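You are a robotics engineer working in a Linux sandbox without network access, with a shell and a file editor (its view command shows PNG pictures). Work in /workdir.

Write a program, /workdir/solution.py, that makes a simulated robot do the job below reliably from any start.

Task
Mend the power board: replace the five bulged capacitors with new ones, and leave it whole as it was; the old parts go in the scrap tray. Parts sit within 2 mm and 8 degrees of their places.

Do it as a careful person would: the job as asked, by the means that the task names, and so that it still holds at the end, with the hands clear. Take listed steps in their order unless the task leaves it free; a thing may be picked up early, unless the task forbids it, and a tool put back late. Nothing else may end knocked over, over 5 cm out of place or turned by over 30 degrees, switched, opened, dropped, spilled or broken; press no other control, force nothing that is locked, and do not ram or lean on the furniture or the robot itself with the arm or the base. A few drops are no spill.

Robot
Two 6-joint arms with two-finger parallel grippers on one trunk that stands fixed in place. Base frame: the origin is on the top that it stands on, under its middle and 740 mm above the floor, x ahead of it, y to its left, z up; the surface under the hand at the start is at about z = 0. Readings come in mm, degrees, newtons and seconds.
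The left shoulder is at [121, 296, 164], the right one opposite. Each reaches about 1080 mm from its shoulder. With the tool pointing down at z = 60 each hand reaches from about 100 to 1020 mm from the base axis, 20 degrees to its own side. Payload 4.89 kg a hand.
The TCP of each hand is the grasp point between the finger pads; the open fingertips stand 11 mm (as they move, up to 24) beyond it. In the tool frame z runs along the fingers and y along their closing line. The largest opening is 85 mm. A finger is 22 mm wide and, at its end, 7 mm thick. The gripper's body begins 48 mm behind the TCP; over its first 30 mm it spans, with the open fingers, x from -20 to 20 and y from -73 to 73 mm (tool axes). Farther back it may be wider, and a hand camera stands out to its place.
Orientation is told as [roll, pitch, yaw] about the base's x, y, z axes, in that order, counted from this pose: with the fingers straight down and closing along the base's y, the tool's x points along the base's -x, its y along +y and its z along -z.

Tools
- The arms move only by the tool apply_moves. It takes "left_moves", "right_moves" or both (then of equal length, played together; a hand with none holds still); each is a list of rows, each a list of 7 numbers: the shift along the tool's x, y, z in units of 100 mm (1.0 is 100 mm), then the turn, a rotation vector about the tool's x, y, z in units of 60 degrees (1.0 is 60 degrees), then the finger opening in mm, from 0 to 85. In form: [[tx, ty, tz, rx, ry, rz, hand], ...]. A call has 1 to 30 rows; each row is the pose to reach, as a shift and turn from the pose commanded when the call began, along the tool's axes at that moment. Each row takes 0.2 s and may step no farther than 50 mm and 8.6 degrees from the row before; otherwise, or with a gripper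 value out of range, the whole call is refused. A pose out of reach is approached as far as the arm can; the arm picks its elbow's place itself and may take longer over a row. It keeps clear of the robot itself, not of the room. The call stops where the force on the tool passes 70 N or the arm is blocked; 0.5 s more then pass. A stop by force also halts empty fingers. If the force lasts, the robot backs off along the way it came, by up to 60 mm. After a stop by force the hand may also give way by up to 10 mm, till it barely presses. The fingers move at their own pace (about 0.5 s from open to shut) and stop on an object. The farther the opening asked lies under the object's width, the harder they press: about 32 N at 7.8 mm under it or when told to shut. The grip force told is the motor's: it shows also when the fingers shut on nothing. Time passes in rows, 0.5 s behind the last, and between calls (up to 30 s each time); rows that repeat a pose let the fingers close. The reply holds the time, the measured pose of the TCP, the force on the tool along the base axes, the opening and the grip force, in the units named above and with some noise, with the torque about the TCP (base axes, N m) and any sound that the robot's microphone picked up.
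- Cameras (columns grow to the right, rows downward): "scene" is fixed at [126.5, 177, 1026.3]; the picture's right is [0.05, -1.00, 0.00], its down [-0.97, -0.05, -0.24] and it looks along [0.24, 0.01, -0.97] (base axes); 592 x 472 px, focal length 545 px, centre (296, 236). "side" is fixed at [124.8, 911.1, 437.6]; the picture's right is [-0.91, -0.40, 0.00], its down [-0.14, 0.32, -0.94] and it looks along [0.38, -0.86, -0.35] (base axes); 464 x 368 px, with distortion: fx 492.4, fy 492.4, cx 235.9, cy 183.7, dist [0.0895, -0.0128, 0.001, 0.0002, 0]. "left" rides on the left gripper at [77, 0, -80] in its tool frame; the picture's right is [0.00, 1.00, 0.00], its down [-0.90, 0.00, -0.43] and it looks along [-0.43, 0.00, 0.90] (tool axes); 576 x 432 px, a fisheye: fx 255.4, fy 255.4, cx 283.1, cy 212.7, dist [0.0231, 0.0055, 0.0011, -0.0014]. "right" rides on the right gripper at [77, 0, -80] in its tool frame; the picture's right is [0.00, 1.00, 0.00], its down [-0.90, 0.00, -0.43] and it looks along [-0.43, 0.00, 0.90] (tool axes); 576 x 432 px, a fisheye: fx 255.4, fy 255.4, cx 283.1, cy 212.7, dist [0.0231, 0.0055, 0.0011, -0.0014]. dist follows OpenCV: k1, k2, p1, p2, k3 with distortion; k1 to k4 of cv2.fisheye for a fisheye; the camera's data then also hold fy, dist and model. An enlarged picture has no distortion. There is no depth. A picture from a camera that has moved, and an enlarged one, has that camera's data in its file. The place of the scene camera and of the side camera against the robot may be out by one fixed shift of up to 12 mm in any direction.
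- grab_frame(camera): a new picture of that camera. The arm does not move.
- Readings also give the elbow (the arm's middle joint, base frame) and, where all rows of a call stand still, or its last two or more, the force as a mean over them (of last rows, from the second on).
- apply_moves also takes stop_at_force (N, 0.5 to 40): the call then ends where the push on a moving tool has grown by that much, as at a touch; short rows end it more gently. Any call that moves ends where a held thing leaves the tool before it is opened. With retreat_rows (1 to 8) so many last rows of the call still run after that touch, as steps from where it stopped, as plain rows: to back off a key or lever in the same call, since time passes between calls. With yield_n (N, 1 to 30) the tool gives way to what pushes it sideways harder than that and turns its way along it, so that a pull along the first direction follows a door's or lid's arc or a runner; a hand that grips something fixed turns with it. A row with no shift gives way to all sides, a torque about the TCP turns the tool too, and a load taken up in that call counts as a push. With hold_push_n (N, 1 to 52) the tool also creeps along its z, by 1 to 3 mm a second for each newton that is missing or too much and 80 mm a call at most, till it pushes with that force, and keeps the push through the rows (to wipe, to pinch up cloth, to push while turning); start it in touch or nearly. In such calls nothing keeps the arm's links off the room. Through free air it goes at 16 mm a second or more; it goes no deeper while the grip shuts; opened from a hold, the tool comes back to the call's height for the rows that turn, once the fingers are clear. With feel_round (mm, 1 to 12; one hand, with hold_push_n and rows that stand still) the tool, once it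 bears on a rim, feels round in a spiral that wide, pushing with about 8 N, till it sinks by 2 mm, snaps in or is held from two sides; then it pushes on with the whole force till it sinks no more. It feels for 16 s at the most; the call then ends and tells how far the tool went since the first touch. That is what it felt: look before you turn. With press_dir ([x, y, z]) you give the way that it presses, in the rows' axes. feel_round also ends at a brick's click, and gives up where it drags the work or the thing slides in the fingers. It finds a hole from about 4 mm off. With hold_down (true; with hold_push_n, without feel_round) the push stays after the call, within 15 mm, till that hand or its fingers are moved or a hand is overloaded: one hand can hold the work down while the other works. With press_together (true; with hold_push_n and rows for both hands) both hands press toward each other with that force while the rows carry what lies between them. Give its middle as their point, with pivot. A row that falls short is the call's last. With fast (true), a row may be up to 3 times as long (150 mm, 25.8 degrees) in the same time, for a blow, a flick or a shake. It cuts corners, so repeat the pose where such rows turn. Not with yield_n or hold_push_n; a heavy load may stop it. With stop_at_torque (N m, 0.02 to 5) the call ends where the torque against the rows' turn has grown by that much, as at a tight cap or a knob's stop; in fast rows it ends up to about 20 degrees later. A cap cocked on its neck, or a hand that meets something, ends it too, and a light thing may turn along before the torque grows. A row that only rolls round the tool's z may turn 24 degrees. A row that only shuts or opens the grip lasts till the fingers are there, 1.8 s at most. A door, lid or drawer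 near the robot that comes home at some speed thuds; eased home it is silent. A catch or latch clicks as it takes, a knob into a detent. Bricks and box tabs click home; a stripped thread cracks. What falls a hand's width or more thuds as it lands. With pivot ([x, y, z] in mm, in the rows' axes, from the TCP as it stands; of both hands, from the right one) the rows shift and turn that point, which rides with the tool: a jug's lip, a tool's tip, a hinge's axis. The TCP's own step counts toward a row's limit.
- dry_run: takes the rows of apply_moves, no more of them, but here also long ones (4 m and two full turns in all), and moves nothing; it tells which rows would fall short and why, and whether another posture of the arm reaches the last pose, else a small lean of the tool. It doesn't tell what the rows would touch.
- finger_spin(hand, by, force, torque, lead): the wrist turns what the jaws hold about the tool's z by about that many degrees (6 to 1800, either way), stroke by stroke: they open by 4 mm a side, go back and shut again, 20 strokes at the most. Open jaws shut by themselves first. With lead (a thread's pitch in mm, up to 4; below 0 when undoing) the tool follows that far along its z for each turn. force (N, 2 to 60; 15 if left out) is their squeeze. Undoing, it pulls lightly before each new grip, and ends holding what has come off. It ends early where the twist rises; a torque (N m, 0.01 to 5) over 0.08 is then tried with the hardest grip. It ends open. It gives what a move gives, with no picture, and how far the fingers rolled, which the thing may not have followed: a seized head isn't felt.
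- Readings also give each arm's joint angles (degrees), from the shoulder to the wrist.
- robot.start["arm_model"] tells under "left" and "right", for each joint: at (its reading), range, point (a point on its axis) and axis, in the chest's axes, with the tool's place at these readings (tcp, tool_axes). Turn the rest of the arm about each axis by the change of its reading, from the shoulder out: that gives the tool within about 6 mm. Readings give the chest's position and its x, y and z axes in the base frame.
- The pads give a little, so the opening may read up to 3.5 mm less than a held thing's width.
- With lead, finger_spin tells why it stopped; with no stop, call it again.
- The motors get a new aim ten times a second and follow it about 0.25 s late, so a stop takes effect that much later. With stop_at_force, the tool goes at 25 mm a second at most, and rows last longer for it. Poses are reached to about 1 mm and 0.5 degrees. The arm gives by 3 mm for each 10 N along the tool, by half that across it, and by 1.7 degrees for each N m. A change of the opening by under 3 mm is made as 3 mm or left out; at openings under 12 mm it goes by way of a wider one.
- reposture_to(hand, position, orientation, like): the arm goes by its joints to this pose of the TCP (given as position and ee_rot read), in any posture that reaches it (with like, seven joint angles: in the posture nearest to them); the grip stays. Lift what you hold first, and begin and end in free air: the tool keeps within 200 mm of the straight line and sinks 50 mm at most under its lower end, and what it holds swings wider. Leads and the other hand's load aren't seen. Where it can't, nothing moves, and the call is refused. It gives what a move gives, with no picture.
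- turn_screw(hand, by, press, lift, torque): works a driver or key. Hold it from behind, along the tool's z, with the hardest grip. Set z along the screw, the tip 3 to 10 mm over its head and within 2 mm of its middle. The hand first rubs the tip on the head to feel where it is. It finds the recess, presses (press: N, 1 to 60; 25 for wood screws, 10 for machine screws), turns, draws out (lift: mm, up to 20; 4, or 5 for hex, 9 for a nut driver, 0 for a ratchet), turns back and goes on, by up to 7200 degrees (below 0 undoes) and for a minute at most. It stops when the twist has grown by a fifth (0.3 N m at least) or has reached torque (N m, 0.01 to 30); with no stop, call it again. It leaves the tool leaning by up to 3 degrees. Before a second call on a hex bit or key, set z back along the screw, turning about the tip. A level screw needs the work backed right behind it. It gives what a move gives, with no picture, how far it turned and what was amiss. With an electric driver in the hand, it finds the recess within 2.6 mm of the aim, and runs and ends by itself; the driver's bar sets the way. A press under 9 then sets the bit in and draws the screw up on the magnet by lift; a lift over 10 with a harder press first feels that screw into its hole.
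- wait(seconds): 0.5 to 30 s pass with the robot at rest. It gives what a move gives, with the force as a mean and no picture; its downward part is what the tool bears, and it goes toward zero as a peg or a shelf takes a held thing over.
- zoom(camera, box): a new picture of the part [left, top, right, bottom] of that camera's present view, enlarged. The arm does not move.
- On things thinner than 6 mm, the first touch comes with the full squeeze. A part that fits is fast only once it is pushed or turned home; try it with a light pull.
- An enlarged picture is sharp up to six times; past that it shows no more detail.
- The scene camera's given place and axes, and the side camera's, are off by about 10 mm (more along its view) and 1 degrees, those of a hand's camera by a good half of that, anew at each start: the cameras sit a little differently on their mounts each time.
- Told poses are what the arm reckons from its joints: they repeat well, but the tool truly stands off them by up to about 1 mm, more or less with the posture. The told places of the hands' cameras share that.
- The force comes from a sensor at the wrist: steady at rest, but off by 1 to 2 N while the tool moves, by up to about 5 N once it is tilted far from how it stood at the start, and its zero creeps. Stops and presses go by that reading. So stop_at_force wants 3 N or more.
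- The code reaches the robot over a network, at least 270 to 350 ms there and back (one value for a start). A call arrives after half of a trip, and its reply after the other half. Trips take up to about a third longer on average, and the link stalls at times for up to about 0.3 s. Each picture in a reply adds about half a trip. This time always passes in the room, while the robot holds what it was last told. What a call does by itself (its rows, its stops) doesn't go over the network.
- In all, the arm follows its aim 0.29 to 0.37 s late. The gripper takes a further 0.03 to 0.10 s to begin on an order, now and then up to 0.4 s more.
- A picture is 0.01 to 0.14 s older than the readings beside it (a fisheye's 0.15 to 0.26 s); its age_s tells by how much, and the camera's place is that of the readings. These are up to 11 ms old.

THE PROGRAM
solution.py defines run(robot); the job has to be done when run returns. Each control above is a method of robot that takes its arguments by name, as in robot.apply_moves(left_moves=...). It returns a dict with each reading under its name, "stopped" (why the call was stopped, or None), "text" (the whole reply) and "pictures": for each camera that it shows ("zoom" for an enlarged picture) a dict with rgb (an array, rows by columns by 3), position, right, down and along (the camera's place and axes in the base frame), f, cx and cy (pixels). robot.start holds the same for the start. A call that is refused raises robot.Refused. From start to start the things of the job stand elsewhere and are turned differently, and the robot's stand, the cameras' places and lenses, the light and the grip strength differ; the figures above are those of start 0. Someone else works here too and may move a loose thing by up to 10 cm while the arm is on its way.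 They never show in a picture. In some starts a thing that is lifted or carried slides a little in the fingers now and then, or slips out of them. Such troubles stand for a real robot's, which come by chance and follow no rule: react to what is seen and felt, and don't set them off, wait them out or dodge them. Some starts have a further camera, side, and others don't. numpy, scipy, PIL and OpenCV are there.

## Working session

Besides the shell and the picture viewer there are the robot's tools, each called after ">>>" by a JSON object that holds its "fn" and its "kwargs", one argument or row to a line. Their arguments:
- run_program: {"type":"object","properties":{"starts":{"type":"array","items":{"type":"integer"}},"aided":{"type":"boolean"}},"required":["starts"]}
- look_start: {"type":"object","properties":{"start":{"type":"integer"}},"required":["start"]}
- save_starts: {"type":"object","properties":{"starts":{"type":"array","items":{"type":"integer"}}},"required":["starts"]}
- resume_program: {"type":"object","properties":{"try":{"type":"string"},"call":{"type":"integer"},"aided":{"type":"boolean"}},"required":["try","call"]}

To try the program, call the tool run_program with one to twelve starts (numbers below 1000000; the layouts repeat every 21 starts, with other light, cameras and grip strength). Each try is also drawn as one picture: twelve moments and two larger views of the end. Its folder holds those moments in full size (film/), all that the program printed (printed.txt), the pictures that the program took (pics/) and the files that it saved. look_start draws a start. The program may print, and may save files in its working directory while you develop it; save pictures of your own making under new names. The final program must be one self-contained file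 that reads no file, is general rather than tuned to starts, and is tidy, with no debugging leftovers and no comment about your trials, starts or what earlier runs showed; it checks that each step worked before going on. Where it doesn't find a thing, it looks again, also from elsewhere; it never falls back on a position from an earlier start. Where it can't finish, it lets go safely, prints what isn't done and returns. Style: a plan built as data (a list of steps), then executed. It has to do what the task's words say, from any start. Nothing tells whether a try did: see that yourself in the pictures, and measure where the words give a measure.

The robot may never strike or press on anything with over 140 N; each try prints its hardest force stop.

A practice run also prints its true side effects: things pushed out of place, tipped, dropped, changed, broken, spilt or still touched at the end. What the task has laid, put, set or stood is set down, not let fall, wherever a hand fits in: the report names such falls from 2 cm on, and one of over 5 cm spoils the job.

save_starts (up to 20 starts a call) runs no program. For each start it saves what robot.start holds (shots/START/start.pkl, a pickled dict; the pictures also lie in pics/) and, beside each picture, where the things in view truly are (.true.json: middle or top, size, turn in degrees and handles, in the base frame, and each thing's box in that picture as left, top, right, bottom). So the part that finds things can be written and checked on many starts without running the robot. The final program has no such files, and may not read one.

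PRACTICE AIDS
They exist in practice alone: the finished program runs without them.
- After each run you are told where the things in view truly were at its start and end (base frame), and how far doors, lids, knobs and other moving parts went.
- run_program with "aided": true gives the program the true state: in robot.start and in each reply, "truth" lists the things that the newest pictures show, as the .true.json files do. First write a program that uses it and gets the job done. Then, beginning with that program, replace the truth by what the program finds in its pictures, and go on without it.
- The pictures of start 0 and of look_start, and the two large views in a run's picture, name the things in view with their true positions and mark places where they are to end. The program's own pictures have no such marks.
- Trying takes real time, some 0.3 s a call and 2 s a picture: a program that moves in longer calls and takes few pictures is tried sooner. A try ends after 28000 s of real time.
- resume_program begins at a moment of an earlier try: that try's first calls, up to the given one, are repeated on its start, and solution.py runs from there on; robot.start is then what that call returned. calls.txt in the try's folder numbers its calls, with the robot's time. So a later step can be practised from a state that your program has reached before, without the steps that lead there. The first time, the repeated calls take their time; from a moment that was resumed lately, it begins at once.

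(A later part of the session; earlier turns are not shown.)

```bash
cd /workdir; cat src/a_base.py src/b_arm.py src/c_view.py
```

```text
"""Replace the five bulged capacitors of a power board.

One hand does the work with its own camera while the other arm waits aside. The old parts are
pulled and laid in the tray. Each new part is stood on a holder of the mat, taken again from
above, measured in the fingers, turned stripe to white mark and pressed in till it snaps.
Lengths are in mm and angles in degrees; a pose is a 4 x 4 matrix in the base frame.
"""
from contextlib import suppress
from dataclasses import dataclass, replace
from functools import cached_property
from itertools import product

import cv2
import numpy as np
from numpy.linalg import inv, norm
from scipy import ndimage
from scipy.optimize import least_squares
from scipy.spatial.transform import Rotation


# ---------------------------------------------------------------- the kit

@dataclass(frozen=True)
class Size:
    name: str
    radius: float
    length: float


@dataclass(frozen=True)
class Socket:
    name: str
    x: float
    y: float
    size: Size
    stripe: float       # the bearing of its white mark


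LARGE, SMALL = Size("large", 15.0, 40.0), Size("small", 11.0, 30.0)
PIN_LENGTH, PIN_SPAN = 5.5, 10.0

# The board's frame: origin on the table under its middle, x away from the transformer.
SOCKETS = (Socket("C1", -22, 32, LARGE, 180), Socket("C2", -22, -28, LARGE, 180), Socket("C3", 38, 40, SMALL, -90),
           Socket("C4", 38, -8, SMALL, -90), Socket("C5", 84, -38, SMALL, -90))
PCB_TOP = 18.0
BOARD_PLATE = (240, 148)
BOARD_BOXES = (((-120, -74, 0), (120, 74, 8)), ((-114, -68, 0), (114, 68, PCB_TOP)),
               ((-100, -22, 0), (-70, 50, 70)), ((-109, -6, 0), (-61, 34, 63)),      # transformer
               ((82, 10, 0), (108, 58, 50)), ((-103, -54, 0), (-73, -42, 30)),       # heat sink, terminal
               ((3, -62, 0), (46, -42, 21.5)), ((78, -11, 0), (91, -1, 21.5)))       # resistors
MAT, MAT_TOP = (640, 280), 4.0
HOLDER_SIDE, HOLDER_HOLE, HOLDER_TOP = 38.0, 15.0, 11.0
TRAY, TRAY_FLOOR, TRAY_RIM = (140, 190), 8.0, 29.0
LEAFLET_WIDTH, LEAFLET_LENGTH, LEAFLET_SLOPE = 420.0, 306.0, 60.0


class Trouble(Exception):
    """A step did not work out as planned; it may be tried again."""


class OutOfReach(Trouble):
    """The arm has no clear way to where it is needed."""


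# ---------------------------------------------------------------- geometry

X, Y, UP = np.eye(3)
TOOL_DOWN = np.diag([-1.0, 1.0, -1.0])


def unit(v):
    v = np.asarray(v, float)
    return v / (norm(v, axis=-1, keepdims=True) + 1e-12)


def dot(a, b):
    return np.sum(a * b, axis=-1)


def wrap(degrees):
    return (degrees + 180) % 360 - 180


def heading(degrees):
    a = np.radians(degrees)
    return np.stack([np.cos(a), np.sin(a), 0 * a], -1)


def bearing(v):
    return np.degrees(np.arctan2(v[..., 1], v[..., 0]))


def between(a, b):
    return np.degrees(np.arccos(np.clip(dot(unit(a), unit(b)), -1, 1)))


def pose(position=(0, 0, 0), axes=np.eye(3)):
    position = np.asarray(position, float)
    T = np.zeros(np.broadcast_shapes(position.shape[:-1], axes.shape[:-2]) + (4, 4))
    T[..., :3, :3], T[..., :3, 3], T[..., 3, 3] = axes, position, 1
    return T


def turned(rotvec):
    """The pose that turns by a rotation vector in degrees (or by each of many)."""
    rotvec = np.radians(rotvec)
    axes = Rotation.from_rotvec(rotvec.reshape(-1, 3)).as_matrix()
    return pose(axes=axes.reshape(rotvec.shape[:-1] + (3, 3)))


def turn(axis, degrees):
    return turned(unit(axis) * np.asarray(degrees, float)[..., None])


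def twist(six):
    six = np.asarray(six, float)
    return pose(six[..., :3]) @ turned(six[..., 3:])


def untwist(T):
    rotvec = Rotation.from_matrix(T[..., :3, :3]).as_rotvec()
    return np.concatenate([T[..., :3, 3], np.degrees(rotvec)], -1)


def frame(position, z, near_y):
    """The pose with this z axis whose y axis is nearest to near_y."""
    z = unit(z)
    x = unit(np.cross(near_y, z))
    return pose(position, np.stack(np.broadcast_arrays(x, np.cross(z, x), z), -1))


def flat(x, y, yaw, z=0.0):
    return pose((x, y, z)) @ turn(UP, yaw)


def place_of(T):
    return T[..., :3, 3]


def carry(T, points):
    """Points given in the frame T, in its parent frame. Many poses give a set of points each."""
    points = np.asarray(points, float) @ np.swapaxes(T[..., :3, :3], -1, -2)
    return points + (place_of(T) if T.ndim == 2 else place_of(T)[..., None, :])


def grid(x0, x1, y0, y1, z, step):
    x, y = np.meshgrid(np.arange(x0, x1 + step / 2, step), np.arange(y0, y1 + step / 2, step))
    return np.stack([x, y, np.full(x.shape, z)], -1)


def combinations(*values):
    return np.array(list(product(*values)), float).T


# ---------------------------------------------------------------- solids

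class Box:
    def __init__(self, at, low, high):
        low, high = np.array(low, float), np.array(high, float)
        at = at @ pose((low + high) / 2)
        self.centre, self.inward, self.half = place_of(at), inv(at), (high - low) / 2

    def outside(self, local):
        return np.abs(local) - self.half

    def distance(self, points):
        out = self.outside(carry(self.inward, points))
        return norm(np.maximum(out, 0), axis=-1) + np.minimum(out.max(-1), 0)


class Cylinder(Box):
    def __init__(self, at, radius, low, high):
        super().__init__(at, (-radius, -radius, low), (radius, radius, high))

    def outside(self, local):
        return np.stack([np.hypot(local[..., 0], local[..., 1]), np.abs(local[..., 2])], -1) - self.half[1:]


def slab(at, size, top):
    return Box(at, (-size[0] / 2, -size[1] / 2, -10), (size[0] / 2, size[1] / 2, top))


class Heap:
    """Something shapeless that covers some points of a level grid, up to a height."""

    def __init__(self, points, covered, top):
        steps = np.array([points[1, 0], points[0, 1]]) - points[0, 0]
        self.corner, self.step, self.axes, self.top = points[0, 0], norm(steps[0]), unit(steps), top
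        self.gap = ndimage.distance_transform_edt(~covered) if covered.any() else np.full(covered.shape, np.inf)

    def distance(self, points):
        cell = np.nan_to_num(points - self.corner) @ self.axes.T / self.step
        nearest = np.clip(cell, 0, np.array(self.gap.shape) - 1)
        aside = np.hypot(self.gap[tuple(np.moveaxis(nearest.round().astype(int), -1, 0))], norm(cell - nearest, axis=-1))
        return np.hypot(aside * self.step, np.maximum(points[..., 2] - self.top, 0))


def distance(solids, points, table=True):
    """From each point to the nearest of the solids or the table."""
    nearest = points[..., 2] + (0 if table else np.inf)
    for solid in solids:
        nearest = np.minimum(nearest, solid.distance(points))
    return nearest


@dataclass(eq=False)
class Part:
    """A capacitor. Its frame: origin in the can's middle, z toward its top, x toward the stripe."""
    size: Size
    old: bool
    at: np.ndarray
    score: float = 0.0

    @property
    def colour(self):
        return "old" if self.old else "new"

    @property
    def centre(self):
        return place_of(self.at)

    @property
    def axis(self):
        return self.at[:3, 2]

    @property
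    def tilt(self):
        return between(self.axis, UP)

    @property
    def lowest(self):
        """The lowest point of the can."""
        downhill = unit(self.axis * self.axis[2] - UP)
        return self.centre - np.sign(self.axis[2]) * self.axis * self.size.length / 2 + downhill * self.size.radius

    def moved(self, T):
        return replace(self, at=T @ self.at)

    def solids(self):
        half = self.size.length / 2
        return [Cylinder(self.at, self.size.radius, -half, half),
                Cylinder(self.at, PIN_SPAN / 2 + 1, -half - PIN_LENGTH, 0)]

    def hull(self):
        ring, half = heading(np.arange(0, 360, 30)), self.size.length / 2
        rings = [ring * self.size.radius + UP * z for z in (-half, 0, half)]
        return carry(self.at, np.vstack(rings + [ring[::3] * PIN_SPAN / 2 - UP * (half + PIN_LENGTH)]))


# ---------------------------------------------------------------- the arm

PAD_HALF_WIDTH, PAD_LENGTH, OPEN = 11.0, 37.5, 85.0


def fingertip(opening):
    """How far the fingertips stand beyond the TCP; they swing on links of 57.5 mm."""
    return np.sqrt(57.5 ** 2 - (opening / 2 - 5.7) ** 2) - 33


def finger_balls(opening):
    """Balls (x, y, z, radius) in the tool frame that outline both finger pads."""
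    tip = fingertip(opening)
    return np.array([(x, side * (opening / 2 + y), tip - back, 0.5)
                     for side in (-1, 1) for x in (-10.5, -5, 0, 5, 10.5) for y in (0.5, 7)
                     for back in ((0.5, 5, 11, 18, 27, 37) if abs(x) != 5 else (0.5,))])


def hand_balls(opening):
    """The same for the fingers' links, the gripper's body and its camera."""
    tip, half = fingertip(opening), opening / 2
    balls = []
    for side, x in product((-1, 1), (-1, 1)):
        balls += [(3 * x, side * (half + 8), tip - 20, 5), (4 * x, side * (half + 10), tip - 30, 7),
                  (8 * x, side * (half + 8), tip - 45, 9), (4 * x, side * (half + 24), tip - 50, 9),
                  (4 * x, side * (half / 2 + 44), tip - 72, 11), (10 * x, side * (half / 2 + 10), tip - 70, 12),
                  (4 * x, side * 60, -78, 12), (6 * x, side * 22, -68, 18)]
    for side in (-1, 1):
        balls += [(81, side * 13, -92, 21), (-44, side * 12, -98, 16), (-44, side * 12, -118, 16)]
    balls += [(55, 0, -108, 14)] + [(0, 0, z, 43) for z in (-108, -135, -165, -200)]
    return np.array(balls, float)


class Arm:
    """Kinematics and motion of one arm. It keeps track of the pose that was last commanded."""

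    def __init__(self, robot, name):
        self.robot, self.name, self.side = robot, name, 1 if name == "right" else -1
        model = robot.start["arm_model"][name]
        points, lift_axis = np.array(model["point"]), np.array(model["axis"][1])
        self.base = points[0] + robot.start["chest position"]
        self.upper = norm(np.cross(points[3] - points[2], lift_axis))
        self.fore = norm(np.cross(points[4] - points[3], lift_axis))
        self.offset = abs((points[6] - points[0]) @ lift_axis)
        self.wrist = abs((points[6] - points[5]) @ model["axis"][5])
        self.hand = abs((model["tcp"] - points[5]) @ model["axis"][6])
        limits = np.delete(np.array(model["range"], float), 2, 0) + (4, -4)
        limits[2, 0], limits[4] = 16, (22, 158)     # clear of the stretched and the folded-wrist postures
        self.limits = limits
        self.reply = robot.start
        self.at = self.aim = self.read_pose()
        self.opening = OPEN
        self.lens = robot.start["pictures"][name]
        self.told_mount = inv(self.at) @ camera_pose(self.lens)
        self.mount_error = np.zeros(6)
        self.held = None        # the part in the fingers, in the tool frame
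        self.grip_width, self.heard = 0.0, ""

    def read(self, what):
        return self.reply[f"{self.name}_{what}"]

    def read_pose(self):
        axes = Rotation.from_euler("xyz", self.read("ee_rot"), degrees=True).as_matrix()
        return pose(self.read("position"), axes @ TOOL_DOWN)

    @property
    def mount(self):
        return self.told_mount @ twist(self.mount_error)

    def solve(self, T):
        """Joint angles (NaN out of reach) for tool poses, and balls that outline the arm there."""
        z = T[..., :3, 2]
        last = place_of(T) - self.hand * z
        out = last - self.base
        with np.errstate(invalid="ignore"):
            swing = bearing(out) - np.degrees(np.arcsin(self.side * self.offset / norm(out[..., :2], axis=-1)))
            ahead, across = heading(swing), heading(swing + 90)
            link = unit(np.cross(z, across))
            wrist = last - self.wrist * link
            far, high = dot(wrist - self.base, ahead), (wrist - self.base)[..., 2]
            bend = np.arccos((far ** 2 + high ** 2 - self.upper ** 2 - self.fore ** 2) / (2 * self.upper * self.fore))
            lift = np.arctan2(far, high) - np.arctan2(self.fore * np.sin(bend), self.upper + self.fore * np.cos(bend))
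            joints = np.degrees(np.stack([
                self.side * np.radians(wrap(swing)), lift, bend,
                lift + bend - np.arctan2(-link[..., 2], dot(link, ahead)), np.arccos(self.side * dot(z, across)),
                self.side * np.arctan2(dot(link, T[..., :3, 1]), -dot(link, T[..., :3, 0]))], -1))
        inward = self.side * self.offset * across
        elbow = self.base + self.upper * (np.sin(lift)[..., None] * ahead + np.cos(lift)[..., None] * UP)
        balls = [(last, 50), (last - 30 * z, 50), ((last + wrist) / 2, 48), (wrist - 30 * link, 50)]
        balls += [(wrist - k * inward, 50) for k in (0, 0.4, 0.8, 1.2)]
        balls += [(elbow + k * (wrist - inward - elbow), 52) for k in np.linspace(0, 0.88, 8)]
        balls += [(self.base + inward + k * (elbow - self.base), 72) for k in np.linspace(0, 1, 6)]
        return joints, np.stack([centre for centre, _ in balls], -2), np.array([radius for _, radius in balls])

    def joints(self, T):
        return self.solve(T)[0]

    def reaches(self, T):
        joints = self.joints(T)
        return np.all((joints > self.limits[:, 0]) & (joints < self.limits[:, 1]), -1)

    def effort(self, T, start=None):
        """About how many rows it takes to get to each pose, with a surcharge for a stretched arm."""
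        joints = self.joints(T)
        change = np.abs(joints - self.joints(self.aim if start is None else start))
        return norm(change[..., 3:], axis=-1) / 8 + np.maximum(0, 35 - joints[..., 2]) / 3

    def body_room(self, T, opening, solids):
        """The least gap between the solids and the hand (without its pads) or arm, at each pose."""
        hand = hand_balls(opening)
        _, centres, radii = self.solve(T)
        centres = np.concatenate([carry(T, hand[:, :3]), centres], -2)
        return (distance(solids, centres) - np.concatenate([hand[:, 3], radii + 10])).min(-1)

    @staticmethod
    def finger_room(T, opening, solids):
        balls = finger_balls(opening)
        return (distance(solids, carry(T, balls[:, :3])) - balls[:, 3]).min(-1)

    def room(self, T, solids):
        """The least gap round the whole arm as it is now, with what it holds."""
        opening = self.grip_width if self.held else self.opening
        room = np.minimum(self.body_room(T, opening, solids), self.finger_room(T, opening, solids))
        if self.held:
            room = np.minimum(room, distance(solids, carry(T, self.held.hull())).min(-1))
        return np.where(self.reaches(T), room, -np.inf)

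    def line(self, start, end, step=45.0):
        """Poses, a row apart, on the straight way; the last joint turns the way its range allows."""
        roll = self.joints(np.stack([start, end]))[:, 5]
        count = max(1, int(np.ceil(norm(place_of(end) - place_of(start)) / step)))
        while count < 200:
            share = np.linspace(0, 1, count + 1)
            mixed = start + share[:, None, None] * (end - start)
            poses = frame(place_of(mixed), mixed[:, :3, 2], Y)
            missing = self.side * (roll[0] + share * (roll[1] - roll[0]) - self.joints(poses)[:, 5])
            if np.isnan(missing).any():
                break
            poses = poses @ turn(UP, missing)
            widest = norm(untwist(inv(poses[:-1]) @ poses[1:])[:, 3:], axis=1).max()
            if widest <= 8.2:
                return list(poses[1:])
            count = int(np.ceil(count * widest / 8.2))
        raise OutOfReach("no straight way between two poses")

    def route(self, end, solids, hub):
        """The lowest clear way to a pose: straight, over the top, or by way of the hub; else None."""
        start = self.aim
        needed = min(12.0, self.room(np.stack([start, end]), solids).min() - 1)
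        top = max(start[2, 3], end[2, 3])
        ways = [[]] + [[pose(UP * (top + lift - T[2, 3])) @ T for T in (start, end)] for lift in (0, 25, 50, 90, 140)]
        for height in (130, 200, 280):
            over = pose((*hub[:2], height), TOOL_DOWN)
            rolls = self.joints(np.stack([start, end, over]))[:, 5]
            via = [over @ turn(UP, self.side * (roll - rolls[2])) for roll in np.nan_to_num(rolls[:2])]
            ways += [via, [pose(UP * 50) @ start, *via, pose(UP * 50) @ end]]
        for via in ways:
            stops = [start, *via, end]
            try:
                legs = [self.line(a, b) for a, b in zip(stops, stops[1:]) if not np.allclose(a, b, atol=1e-3)]
                fine = np.array([T for a, b in zip(stops, stops[1:]) for T in self.line(a, b, 8)])
            except OutOfReach:
                continue
            if self.room(fine, solids).min() >= max(needed, -5):
                return [T for leg in legs for T in leg + leg[-1:]] or [end]
        return None

    def rows(self, poses):
        steps = untwist(inv(self.aim) @ np.array(poses))
        for before, rotvec in zip(steps[:-1, 3:], steps[1:, 3:]):       # a turn may go on past 180 degrees
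            if norm(rotvec - before) > 180:
                rotvec -= 360 * unit(rotvec)
        steps /= (100, 100, 100, 60, 60, 60)
        return {f"{self.name}_moves": [[*map(float, step), float(self.opening)] for step in steps]}

    def allows(self, poses):
        """Whether the robot itself finds these poses in reach, one after the other."""
        try:
            return "short" not in self.robot.dry_run(**self.rows(poses[::-1][::len(poses) // 30 + 1][::-1]))["text"]
        except self.robot.Refused:
            return False

    def play(self, poses, free=True, **options):
        """Run through the poses. Returns why the arm stopped early, or None."""
        poses, self.heard = list(poses), ""
        for first in range(0, len(poses), 30):
            chunk = poses[first:first + 30]
            self.reply = self.robot.apply_moves(**self.rows(chunk), **options)
            self.heard += " ".join(line for line in self.reply["text"].splitlines() if "heard" in line)
            self.aim, self.at = chunk[-1], self.read_pose()
            lag = untwist(inv(self.aim) @ self.at)
            if self.reply["stopped"] or "hold_push_n" in options or (free and norm(lag[:3]) > 2.5):
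                self.aim = self.at
            elif free:
                self.aim = self.aim @ twist(0.12 * lag)
            if self.held and self.read("gripper_width") < 2 * self.held.size.radius - 8:
                self.held = None
                raise Trouble("the part slipped out of the fingers")
            if self.reply["stopped"]:
                return self.reply["stopped"]
        return None

    def set_fingers(self, opening, free=False):
        self.opening = opening
        self.play([self.aim] * 2, free)

    def snap(self, target=None, radius=None):
        """A picture by the hand's camera: whole, or enlarged to show a ball round the target."""
        if target is None:
            picture = self.robot.grab_frame(camera=self.name)["pictures"][self.name]
        else:
            eye = View(self.lens, self.at @ self.mount)
            height, width = self.lens["rgb"].shape[:2]
            half = np.clip(self.lens["f"] * np.arctan(radius / norm(target - eye.position)), 44, height / 2)
            u, v = np.clip(eye.project(target), half, (width - half, height - half))
            box = [int(round(edge)) for edge in (u - half, v - half, u + half, v + half)]
            picture = self.robot.zoom(camera=self.name, box=box)["pictures"]["zoom"]
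        self.at = camera_pose(picture) @ inv(self.told_mount)       # the arm may have settled since its last reply
        return View(picture, camera_pose(picture) @ twist(self.mount_error))


# ---------------------------------------------------------------- pictures

# Lowest and highest hue, and least saturation.
COLOURS = {"mat": (195, 214, 0.45), "new": (215, 255, 0.33), "old": (9, 30, 0.3), "pcb": (16, 44, 0.2),
           "green": (110, 185, 0.17), "red": (-20, 9, 0.45), "yellow": (42, 58, 0.6)}


def ramp(values, middle, width):
    return np.clip((values - middle) / width + 0.5, 0, 1)


def blurred(image, sigma):
    return cv2.GaussianBlur(image, (0, 0), sigma)


def camera_pose(picture):
    axes = np.stack([picture["right"], picture["down"], picture["along"]], 1)
    return pose(picture["position"], Rotation.from_matrix(axes).as_matrix())


class View:
    """A picture with the pose of its camera."""

    def __init__(self, picture, at=None):
        self.picture, self.rgb = picture, np.asarray(picture["rgb"], np.float32)
        self.told = camera_pose(picture)
        self.at = self.told if at is None else at
        self.focal = np.array([picture["f"], picture.get("fy", picture["f"])])
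        self.middle = np.array([picture["cx"], picture["cy"]]) - 0.5
        self.fisheye = picture["dist"] if picture.get("model") == "fisheye" else None
        self.of_grip = False        # the part in it lies between the pads, which blur its sides

    @property
    def position(self):
        return place_of(self.at)

    @cached_property
    def colours(self):
        """For each colour, a map of how well each pixel shows it (0 to 1)."""
        hue, saturation, value = cv2.split(cv2.cvtColor(blurred(self.rgb, 0.8), cv2.COLOR_RGB2HSV))
        hue, value = (hue + 40) % 360 - 40, value / np.float32(np.percentile(value, 70) + 1)
        maps = {name: ramp(hue, low, 4) * ramp(hue, high, -4) * ramp(saturation, least, 0.12) * ramp(value, 0.1, 0.1)
                for name, (low, high, least) in COLOURS.items()}
        maps["white"] = ramp(saturation, 0.22, -0.1) * ramp(value, 0.5, 0.2)
        maps["dark"] = ramp(saturation, 0.36, -0.16) * ramp(value, 0.55, -0.2)
        maps["ground"] = maps["mat"] + maps["green"]
        return maps

    @cached_property
    def shades(self):
        """The picture on a scale on which an edge is as strong in shadow as in light."""
        return np.log(blurred(self.rgb, 0.9) + np.float32(20))

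    def project(self, points, at=None):
        at = self.at if at is None else at
        local = (points - place_of(at)) @ at[:3, :3]
        if self.fisheye is None:
            return local[..., :2] / np.maximum(local[..., 2:], 1) * self.focal + self.middle
        off = norm(local[..., :2], axis=-1, keepdims=True) + 1e-9
        angle = np.arctan2(off, local[..., 2:])
        bent = angle * (1 + sum(k * angle ** (2 * i + 2) for i, k in enumerate(self.fisheye)))
        return local[..., :2] / off * bent * self.focal + self.middle

    def sample(self, points, image=None, outside=0.0):
        """The picture's values (or those of a map made from it) at a 2D array of points."""
        pixels = self.project(points).astype(np.float32)
        return cv2.remap(self.rgb if image is None else image, pixels, None, cv2.INTER_LINEAR,
                         borderMode=cv2.BORDER_CONSTANT, borderValue=(outside,) * 4)

    def shows(self, points, margin=2):
        pixels = self.project(points)
        return np.all((pixels >= margin) & (pixels < np.array(self.rgb.shape[1::-1]) - 1 - margin), -1)

    def slide(self, point, height):
        """The point moved along its line of sight to this height."""
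        ray = point - self.position
        return self.position + ray * ((height - self.position[2]) / ray[..., 2:])


    def scale(self, point):
        """About how many pixels a millimetre spans at the point."""
        return norm(self.project(point + np.eye(3)) - self.project(point)) / np.sqrt(2)

    def blot(self, image, points):
        """Clears what lies behind these points from a map."""
        cv2.fillConvexPoly(image, cv2.convexHull(self.project(points).round().astype(np.int32)), 0)
```

```bash
cd /workdir; cat src/d_find.py src/e_parts.py
```

```text
# ---------------------------------------------------------------- finding the board, tray, holders and leaflet

def climb(score, seeds, spread, rounds, keep=20, tries=30):
    """Improves the best of the seed poses by ever smaller random steps. Returns poses and scores, best first."""
    random = np.random.default_rng(0)
    poses = seeds[np.argsort(-score(seeds))[:keep]]
    for k in range(rounds):
        steps = random.normal(size=(len(poses), tries, 6)) * spread * 0.82 ** k
        steps[:, 0] = 0
        tried = poses[:, None] @ twist(steps)
        scores = score(tried.reshape(-1, 4, 4)).reshape(len(poses), tries)
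        poses = tried[np.arange(len(poses)), scores.argmax(1)]
    order = np.argsort(-scores.max(1))
    return poses[order], scores.max(1)[order]


def patch(x0, x1, y0, y1, z, step):
    return grid(x0, x1, y0, y1, z, step).reshape(-1, 3)


def border(size, z, margins, count=6):
    """Points round a rectangle, at these margins outside it."""
    along = np.linspace(-0.85, 0.85, count)
    square = np.array([corner for s in (-1, 1) for a in along for corner in ((s, a), (a, s))])
    return np.array([(*xy, z) for margin in margins for xy in square * (np.array(size) / 2 + margin)])


# How each thing looks: points in its frame, the colour that shows there, and a weight (below 0: it must not).
BOARD_LOOK = ((patch(-55, 105, -60, 60, PCB_TOP, 20), "pcb", 1), (border(BOARD_PLATE, 8, (3, 9)), "mat", 1),
              (border(BOARD_PLATE, 8, (-3, -9)), "ground", -1), (patch(86, 104, 14, 54, 42, 9), "dark", 0.3),
              (patch(-97, -73, -18, 46, 70, 8), "pcb", -0.5), (patch(-101, -75, -52, -44, 29, 8), "green", 0.2))
MAT_LOOK = ((border(MAT, MAT_TOP, (-3, -10, -30), 12), "mat", 1), (border(MAT, MAT_TOP, (3, 10, 30), 12), "mat", -1))
TRAY_LOOK = ((border(TRAY, TRAY_RIM, (-3, -9, -30)), "red", 1), (border(TRAY, TRAY_RIM, (3, 9, 20)), "red", -1))
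HOLDER_LOOK = ((border((HOLDER_SIDE,) * 2, HOLDER_TOP, (-1, -3, -8), 4), "dark", 1),
               (border((HOLDER_SIDE,) * 2, HOLDER_TOP - 3, (2, 5), 4), "dark", -1),
               (patch(-2, 2, -2, 2, HOLDER_TOP - 3, 2), "mat", 0.5))
LEAFLET_FACE = turn(X, LEAFLET_SLOPE) @ pose((0, LEAFLET_LENGTH / 2, 0))
LEAFLET_LOOK = ((carry(LEAFLET_FACE, border((LEAFLET_WIDTH, LEAFLET_LENGTH), 0, (-3, -9, -25), 10)), "white", 1),
                (patch(-205, 205, -12, -2, 0, 10), "ground", 1), (patch(-205, 205, 2, 12, 0, 10), "ground", -1),
                (carry(turn(X, LEAFLET_SLOPE), [(s * x, y, 0) for s in (-1, 1) for x in (213, 220, 230)
                                                for y in (3, 15, 30)]), "ground", 0.5))


def locate(view, look, around, reach, swing=180.0):
    """Poses on the table, within reach and swing of a guess, where the picture shows a thing; best first."""
    def score(poses):
        total = sum(weight * view.sample(carry(poses, points), view.colours[colour]).mean(-1)
                    for points, colour, weight in look)
        return total / sum(max(weight, 0) for *_, weight in look)

    scatter = np.random.default_rng(0).uniform(-1, 1, (int(400 + reach ** 2 / 40), 6))
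    seeds = around @ twist(scatter * (reach, reach, 0, 0, 0, swing))
    step = min(reach / 2, 20)
    return climb(score, seeds, (step, step, 0, 0, 0, min(swing / 2, 14)), 20, keep=12)


def screw(x, y):
    return np.hypot(x, y) < 3.0


def terminal(x, y):
    return np.hypot(np.minimum(abs(x), abs(abs(x) - 9)), y) < 2.4


def plus(x, y):
    return (np.minimum(abs(x), abs(y)) < 0.5) & (np.maximum(abs(x), abs(y)) < 2.7)


def footprint(size):
    """The drawing of an empty socket, with its white mark toward x."""
    def drawing(x, y):
        ring, hole = np.hypot(x, y) - size.radius - 5, np.hypot(abs(x) - PIN_SPAN / 2, y)
        return np.where(hole < 2.25, 0.5 * (hole > 1), (ring < 0) & ((ring > -0.6) | (x > PIN_SPAN / 2)))
    return drawing


# The fine marks of the board: place, drawing (light on dark) and half the drawing's sides.
BOARD_MARKS = ([((x, y, 19.7), screw, (4, 4)) for x in (-108, 108) for y in (-62, 62)]
               + [((-88, -48, 29.1), terminal, (13, 4))]
               + [((s.x, s.y, PCB_TOP) - heading(s.stripe) * (s.size.radius + 8.5), plus, (4, 4)) for s in SOCKETS])


def vertex(before, peak, after):
    return (before - after) / (2 * np.minimum(before - 2 * peak + after, -1e-9))


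def match(view, at, drawing, half, reach, step=0.2):
    """Where a drawing lies in the plane of a pose, and how well it fits there."""
    def sheet(margin):
        return grid(-half[0] - margin, half[0] + margin, -half[1] - margin, half[1] + margin, 0, step)

    wanted = blurred(drawing(sheet(0)[..., 0], sheet(0)[..., 1]).astype(np.float32), 1)
    fits = cv2.matchTemplate(view.sample(carry(at, sheet(reach))).min(-1), wanted, cv2.TM_CCOEFF_NORMED)
    row, column = np.unravel_index(fits.argmax(), fits.shape)
    if not (0 < row < len(fits) - 1 and 0 < column < len(fits) - 1):
        return place_of(at), 0.0
    peak = np.array([column + vertex(*fits[row, column - 1:column + 2]), row + vertex(*fits[row - 1:row + 2, column])])
    return carry(at, (*(peak * step - reach), 0)), fits[row, column]


def sight_marks(view, board, reach):
    """The board's marks that the picture shows, each with its pixel."""
    found = [(place, *match(view, board @ pose(place), drawing, half, reach)) for place, drawing, half in BOARD_MARKS]
    return [(view, place, view.project(point)) for place, point, fit in found if fit > 0.65]


def adjust(views, rough, mount_error, mount_doubt):
    """The board's pose and the error of the camera's mount that explain where its marks are seen."""
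    boards, found = [locate(view, BOARD_LOOK, rough, 30, 6)[0][0] for view in views], np.zeros(12)
    doubt = np.array([50, 50, 1, 0.1, 0.1, 20] + [8 * mount_doubt] * 3 + [mount_doubt] * 3)

    def misfit(x):
        at, error = rough @ twist(x[:6]), twist(mount_error + x[6:])
        pixels = [view.project(carry(at, place), view.told @ error) - pixel for view, place, pixel in sightings]
        return np.concatenate(pixels + [0.4 * x / doubt])

    for reach in (16, 4, 1.6):
        sightings = [s for view, at in zip(views, boards) for s in sight_marks(view, at, reach)]
        found = least_squares(misfit, found, x_scale=doubt, loss="soft_l1", f_scale=0.4).x
        for view in views:
            view.at = view.told @ twist(mount_error + found[6:])
        boards = [rough @ twist(found[:6])] * len(views)
    if np.sum(norm(misfit(found)[:-12].reshape(-1, 2), axis=1) < 1.5) < 3.5 * len(views):
        raise Trouble("too few of the board's marks are seen")
    return boards[0], mount_error + found[6:]


# ---------------------------------------------------------------- finding capacitors

STRIPE_HALF_ANGLE, LID_INSET, CHAMFERS = 24.7, 3.0, ((0.7, 1.15), (1.15, 1.15))
ON_STRIPE = abs(wrap(np.arange(0, 360, 5))) < STRIPE_HALF_ANGLE


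def silhouette(size, eye, count):
    """The outline seen from an eye (or each of many) in the part's frame, as points of a unit cylinder.

    It comes in four runs: both sides, the top rim and the bottom rim."""
    facing = bearing(eye)[..., None]
    wide = np.degrees(np.arccos(np.minimum(size.radius / norm(eye[..., :2], axis=-1, keepdims=True), 1)))
    share = np.linspace(-1, 1, 2 * count + 1)[1::2]
    runs = [heading(facing + side * wide) + UP * (0.76 * share[:, None] + 0.12) for side in (-1, 1)]
    for end in (1, -1):
        open_to_view = end * eye[..., 2:] > size.length / 2
        runs.append(heading(facing + np.where(open_to_view, 180 + share * (180 - wide), share * wide)) + end * UP)
    return np.concatenate(runs, -2)


def edges(part, view, count=24):
    """Points on the sleeve's edges that the view should show, the way along each and off it; in the part's frame."""
    radius, half = part.size.radius, part.size.length / 2
    eye = carry(inv(part.at), view.position)
    sides, *rims = np.split(silhouette(part.size, eye, count), (2 * count, 3 * count))
    sparse = int(np.clip(0.8 * norm(eye) / norm(eye[:2]), 1, 6))      # foreshortened lines get fewer points
    runs = [] if view.of_grip else [(sides[::sparse] * (radius, radius, half), UP, sides[::sparse])]
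    for rim, (inward, down) in zip(rims, CHAMFERS):
        corners = rim * (radius, radius, half - down), rim * (radius - inward, radius - inward, half)
        across = np.cross(np.cross(UP, rim), corners[0] - eye)
        outer = abs(dot(across, corners[0])) > abs(dot(across, corners[1]))
        runs.append((np.where(outer[:, None], *corners), np.cross(UP, rim), rim))
    if between(eye - half * UP, UP) < 76:
        ring = heading(np.linspace(0, 360, 2 * count, endpoint=False))
        runs.append((ring * (radius - LID_INSET) + (half - 0.15) * UP, np.cross(UP, ring), -ring))
    for side in heading(np.array([-STRIPE_HALF_ANGLE, STRIPE_HALF_ANGLE])):
        if between((eye - radius * side)[:2], side[:2]) < 65:
            runs.append((radius * side + sides[:count:sparse] * half * UP, UP, X - side * side[0]))
        if between(eye - half * UP, UP) < 60:
            runs.append((np.linspace(radius - 2.3, radius - 1, 4)[:, None] * side + half * UP, side, X - side * side[0]))
    points, along, away = np.concatenate([np.broadcast_arrays(*run) for run in runs], 1)
    across = unit(np.cross(along, points - eye))
    return points, along, across * np.where(dot(across, away) < 0, -1, 1)[:, None]


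def seek_edges(part, view, reach):
    """For the part's edges: points, directions across, the nearest such edge in the picture, and its strength."""
    points, along, across = edges(part, view)
    offsets = np.arange(-reach - 0.7, reach + 0.75, 0.1)
    lines = [carry(part.at, (points + k * along)[:, None] + offsets[:, None] * across[:, None]) for k in (0, -0.6, 0.6)]
    shades = np.array([view.sample(line, view.shades) for line in lines])
    sleeve = view.sample(lines[0], view.colours[part.colour])
    steps = shades[:, :, 8:-4] - shades[:, :, 4:-8]
    contrast = norm(steps.mean(0), axis=-1)
    inner, offsets = contrast[:, 1:-1], offsets[7:-7]
    even = np.maximum(inner - norm(steps.std(0), axis=-1)[:, 1:-1], 0)
    peaks = ((inner >= contrast[:, :-2]) & (inner >= contrast[:, 2:])) * (1 + 0.8 * (sleeve[:, :-14] - sleeve[:, 14:]))
    best = np.argmax(peaks * np.sqrt(np.minimum(even, 0.6)) * np.exp(-0.7 * (offsets / reach) ** 2), 1)
    rows = np.arange(len(points))
    shift = offsets[best] + 0.1 * np.clip(vertex(*(contrast[rows, best + k] for k in range(3))), -1, 1)
    seen = carry(part.at, points + shift[:, None] * across)
    strength = np.minimum(peaks * ramp(even, 0.08, 0.12), 1)[rows, best] * view.shows(seen)
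    return points, across @ part.at[:3, :3].T, seen, strength


def fit_edges(part, views, reaches, about=None, doubt=(9, 9, 9, 30, 30, 30)):
    """The part moved till its edges lie on those in the pictures, scored by the share of them that do.

    The doubt tells how far it may be off along and about the axes of a pose. Each of several views may also
    be off a little by itself, as the arm is."""
    about = part.at if about is None else about
    firmness = np.power([*doubt] + [0.4 if len(views) > 1 else 0.001] * 3 * len(views), -2.0)
    found = np.zeros(len(firmness))

    def placed(x):
        return about @ twist(x) @ inv(about) @ part.at

    def measure(k, reach):
        poses = pose(found[6:].reshape(-1, 3)[k]) @ placed(found[:6] + 0.01 * np.eye(7, 6))
        points, across, seen, strength = seek_edges(replace(part, at=poses[6]), views[k], reach)
        misses = dot(carry(poses, points) - seen, across)
        return misses[6], np.hstack([(misses[:6] - misses[6]).T / 0.01, np.kron(np.eye(len(views))[k], across)]), strength

    for reach in reaches:
        misses, slopes, strength = map(np.concatenate, zip(*[measure(k, reach) for k in range(len(views))]))
        step = 0 * found
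        for _ in range(4):
            pull = slopes.T * strength / (1 + ((misses + slopes @ step) / (0.3 * reach)) ** 2) / 0.5 ** 2
            step = -np.linalg.solve(pull @ slopes + np.diag(firmness), pull @ misses + firmness * found)
        found = found + step
    return replace(part, at=placed(found[:6]), score=np.mean([measure(k, 0.4 if len(views) > 1 else 0.2)[2].mean() for k in range(len(views))]))


def skin(part, views, radius, height, normal):
    """Round each circle on the part: how much of it is in view, looks like sleeve, and looks white."""
    ring = heading(np.arange(0, 360, 5))[:, None]
    points = carry(part.at, ring * np.reshape(radius, (-1, 1)) + UP * np.reshape(height, (-1, 1)))
    normals = (ring * normal[0] + UP * normal[1]) @ part.at[:3, :3].T
    totals = 0
    for view in views:
        facing = np.maximum(dot(normals, unit(view.position - points)) - 0.1, 0) * view.shows(points)
        shades = [view.sample(points, view.colours[colour]) for colour in (part.colour, "white")]
        totals = totals + np.mean([facing, facing * shades[0], facing * shades[1]], -1)
    return totals / len(views)


def sleeve_skin(part, views):
    radius, half = part.size.radius, part.size.length / 2
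    return (skin(part, views, radius, np.linspace(-0.7, 0.85, 9) * half, (1, 0))
            + 0.5 * skin(part, views, radius - np.array([1.2, 2.0]), half, (0, 1)))


def turn_to_stripe(part, views):
    _, sleeve, white = sleeve_skin(part, views)
    return replace(part, at=part.at @ turn(UP, 5 * ndimage.uniform_filter1d(white - sleeve, 9, mode="wrap").argmax()))


def pin_gleam(part, views):
    """How clearly two bright pins stand at the part's foot, whichever way it is rolled."""
    ring = heading(np.arange(0, 360, 6))[:, None] * PIN_SPAN / 2
    pins = carry(part.at, ring - UP * (part.size.length / 2 + np.linspace(0.8, PIN_LENGTH - 0.7, 6))[:, None])
    gleam = 0
    for view in views:
        aside = 1.4 * unit(np.cross(part.axis, pins - view.position))
        middle, *beside = (view.sample(pins + k * aside, view.shades).min(-1) for k in (0, -1, 1))
        gleam = gleam + ramp(middle - np.maximum(*beside), 0.25, 0.3).mean(1)
    return (gleam + np.roll(gleam, len(ring) // 2)).max() / 2 / len(views)


def rated(part, views):
    """The fitted part, its score (0 to about 1) now also telling how well its colours, lid and pins match."""
    radius, half, sharp = part.size.radius, part.size.length / 2, part.score
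    side, sleeve, white = sleeve_skin(part, views)
    coloured = np.where(ON_STRIPE, white, sleeve + 0.4 * white).sum() / (side.sum() + 1e-6)
    lid, sleeve_on_lid, _ = skin(part, views, np.linspace(0.2, 0.65, 4) * radius, half, (0, 1)).mean(1)
    foot, sleeve_on_foot, _ = skin(part, views, np.linspace(0.2, 0.65, 4) * radius, -half, (0, -1)).mean(1)
    wrong_end = min(1, 3 * sleeve_on_lid) + min(1, 2 * (foot - sleeve_on_foot))
    DBG[:] = sharp, coloured, sleeve_on_lid, foot - sleeve_on_foot, pin_gleam(part, views)
    return replace(part, score=sharp * np.sqrt(coloured) - 0.25 * wrong_end + 0.2 * min(pin_gleam(part, views), 0.5))
DBG = np.zeros(5)


def refine(part, views):
    """The best fit near a rough pose, with either end as the top."""
    fits = []
    for flip in (0, 180):
        trial = turn_to_stripe(replace(part, at=part.at @ turn(X, flip)), views)
        trial = turn_to_stripe(fit_edges(trial, views, (4, 3, 2, 1.5)), views)
        fits.append(rated(fit_edges(trial, views, (1.5, 1, 0.6)), views))
    return max(fits, key=lambda fit: fit.score)


def rough_score(poses, size, views, sleeves):
    """A quick, forgiving measure of how well a part at each pose explains the pictures."""
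    total, extent = 0, np.array([size.radius, size.radius, size.length / 2])
    for view, sleeve in zip(views, sleeves):
        eye = carry(inv(poses), [view.position])[:, 0]
        outline = silhouette(size, eye, 5)
        without_lid = silhouette(size, np.minimum(eye, (np.inf, np.inf, 0)), 5)
        flank = heading(bearing(eye)[:, None] + np.tile((-50, -25, 0, 25, 50), 4)) + UP * np.repeat(
            (-0.85, -0.3, 0.3, 0.85), 5)[:, None]
        inside = carry(poses, np.concatenate([without_lid * (extent - (1.5, 1.5, 3)), flank * extent], 1))
        within, beyond = carry(poses, outline * (extent - 1.5)), carry(poses, outline * (extent + 1.2))
        contrast = norm(view.sample(within, view.shades) - view.sample(beyond, view.shades), axis=-1)
        total = (total + (view.sample(inside, sleeve) + 0.7 * view.sample(inside, view.colours["white"])).mean(1)
                 + (0.8 * ramp(contrast, 0.25, 0.4) - view.sample(beyond, sleeve)).mean(1))
    return total


def distinct(poses, count):
    chosen = []
    for at in poses:
        if all(norm(place_of(at - other)) > 4 or abs(at[:3, 2] @ other[:3, 2]) < 0.96 for other in chosen):
            chosen.append(at)
    return chosen[:count]


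def shows_stripe(part, view):
    _, sleeve, white = (np.sum(shade[ON_STRIPE]) for shade in sleeve_skin(part, [view]))
    return white > 2 * sleeve + 1


def follow(part, view, about, doubt):
    """A part that has hardly moved, fitted to one more picture."""
    part = fit_edges(part, [view], (3, 2, 1.5), about, np.multiply(doubt, (1, 1, 1, 0.3, 0.3, 0.3)))
    rolled = turn_to_stripe(part, [view])
    return fit_edges(rolled if shows_stripe(rolled, view) else part, [view], (1.5, 1, 0.6, 0.5), about, doubt)


def find_in_grip(part, view, tool):
    """The held part as the picture shows it: as it was gripped, or slid and swivelled between the pads."""
    about = frame(part.centre, part.axis, tool[:3, 1] + 1e-3 * tool[:3, 0])
    unmoved = follow(part, view, about, (0.7, 1, 0.7, 0.3, 1, 4))
    x, z, swivel = combinations(range(-12, 13, 3), range(-12, 13, 2), range(-24, 25, 6))
    poses = about @ pose(np.stack([x, 0 * x, z], -1)) @ turn(Y, swivel) @ inv(about) @ unmoved.at
    likely = rough_score(poses, part.size, [view], [view.colours[part.colour]]) - norm([x, z, swivel / 2], axis=0) / 100
    fits = [follow(replace(part, at=at), view, about, (3, 0.5, 3, 0.3, 8, 4)) for at in poses[np.argsort(-likely)[:6]]]
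    fits.append(follow(unmoved, view, about, (3, 0.5, 3, 0.3, 8, 4)))
    slid = max(fits, key=lambda fit: fit.score)
    DBG[:2] = unmoved.score, slid.score
    return slid if slid.score > unmoved.score + 0.08 else unmoved


def find_parts(views, old, around, reach, known):
    """The capacitors of one kind, other than the known ones, that the views show within reach of a place."""
    parts, random = [], np.random.default_rng(0)
    sleeves = [view.colours["old" if old else "new"].copy() for view in views]
    for part, (view, sleeve) in product(known, zip(views, sleeves)):
        view.blot(sleeve, part.hull())
    space = np.array([patch(-reach, reach, -reach, reach, z, 3) for z in range(10, 46, 3)]) + around * (1, 1, 0)
    untried = 1 - space[..., 2] / 200

    def common(maps):
        return untried * np.min([view.sample(space, blurred(shade, 5 * view.scale(around)))
                                 for view, shade in zip(views, maps)], 0)

    for _ in range(8):
        filled = common(sleeves)
        if filled.max() < 0.22:
            break
        off = norm((space - space.reshape(-1, 3)[filled.argmax()])[..., :2], axis=-1)
        solid = (off < 24) * common([sleeve + view.colours["white"] for view, sleeve in zip(views, sleeves)]) ** 4
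        centres = random.choice(space.reshape(-1, 3), 1800, p=solid.ravel() / solid.sum())
        leanings = np.resize([(1, 1, 1), (1, 1, 0), (1, 1, 1), (1, 1, 0), (1, 1, 20)], centres.shape)
        seeds = frame(centres, random.normal(size=centres.shape) * leanings, (0.3, 0.5, 0.8))
        fits = []
        for size in (LARGE, SMALL):
            poses, _ = climb(lambda T: rough_score(T, size, views, sleeves), seeds, (2, 2, 2, 10, 10, 0), 9, 16, 20)
            fits += [refine(Part(size, old, at), views) for at in distinct(poses, 3)]
        best = max(fits, key=lambda fit: fit.score)
        LOG.append((filled.max(), sorted([(round(float(f.score), 2), f.size.name[0]) for f in fits])[::-1]))
        if best.score > 0.6 and distance([solid for part in parts + known for solid in part.solids()], best.centre) > 7:
            parts.append(best)
            for view, sleeve in zip(views, sleeves):
                view.blot(sleeve, best.hull())
        else:
            untried = untried * (off > 14)
    return parts
LOG = []
```

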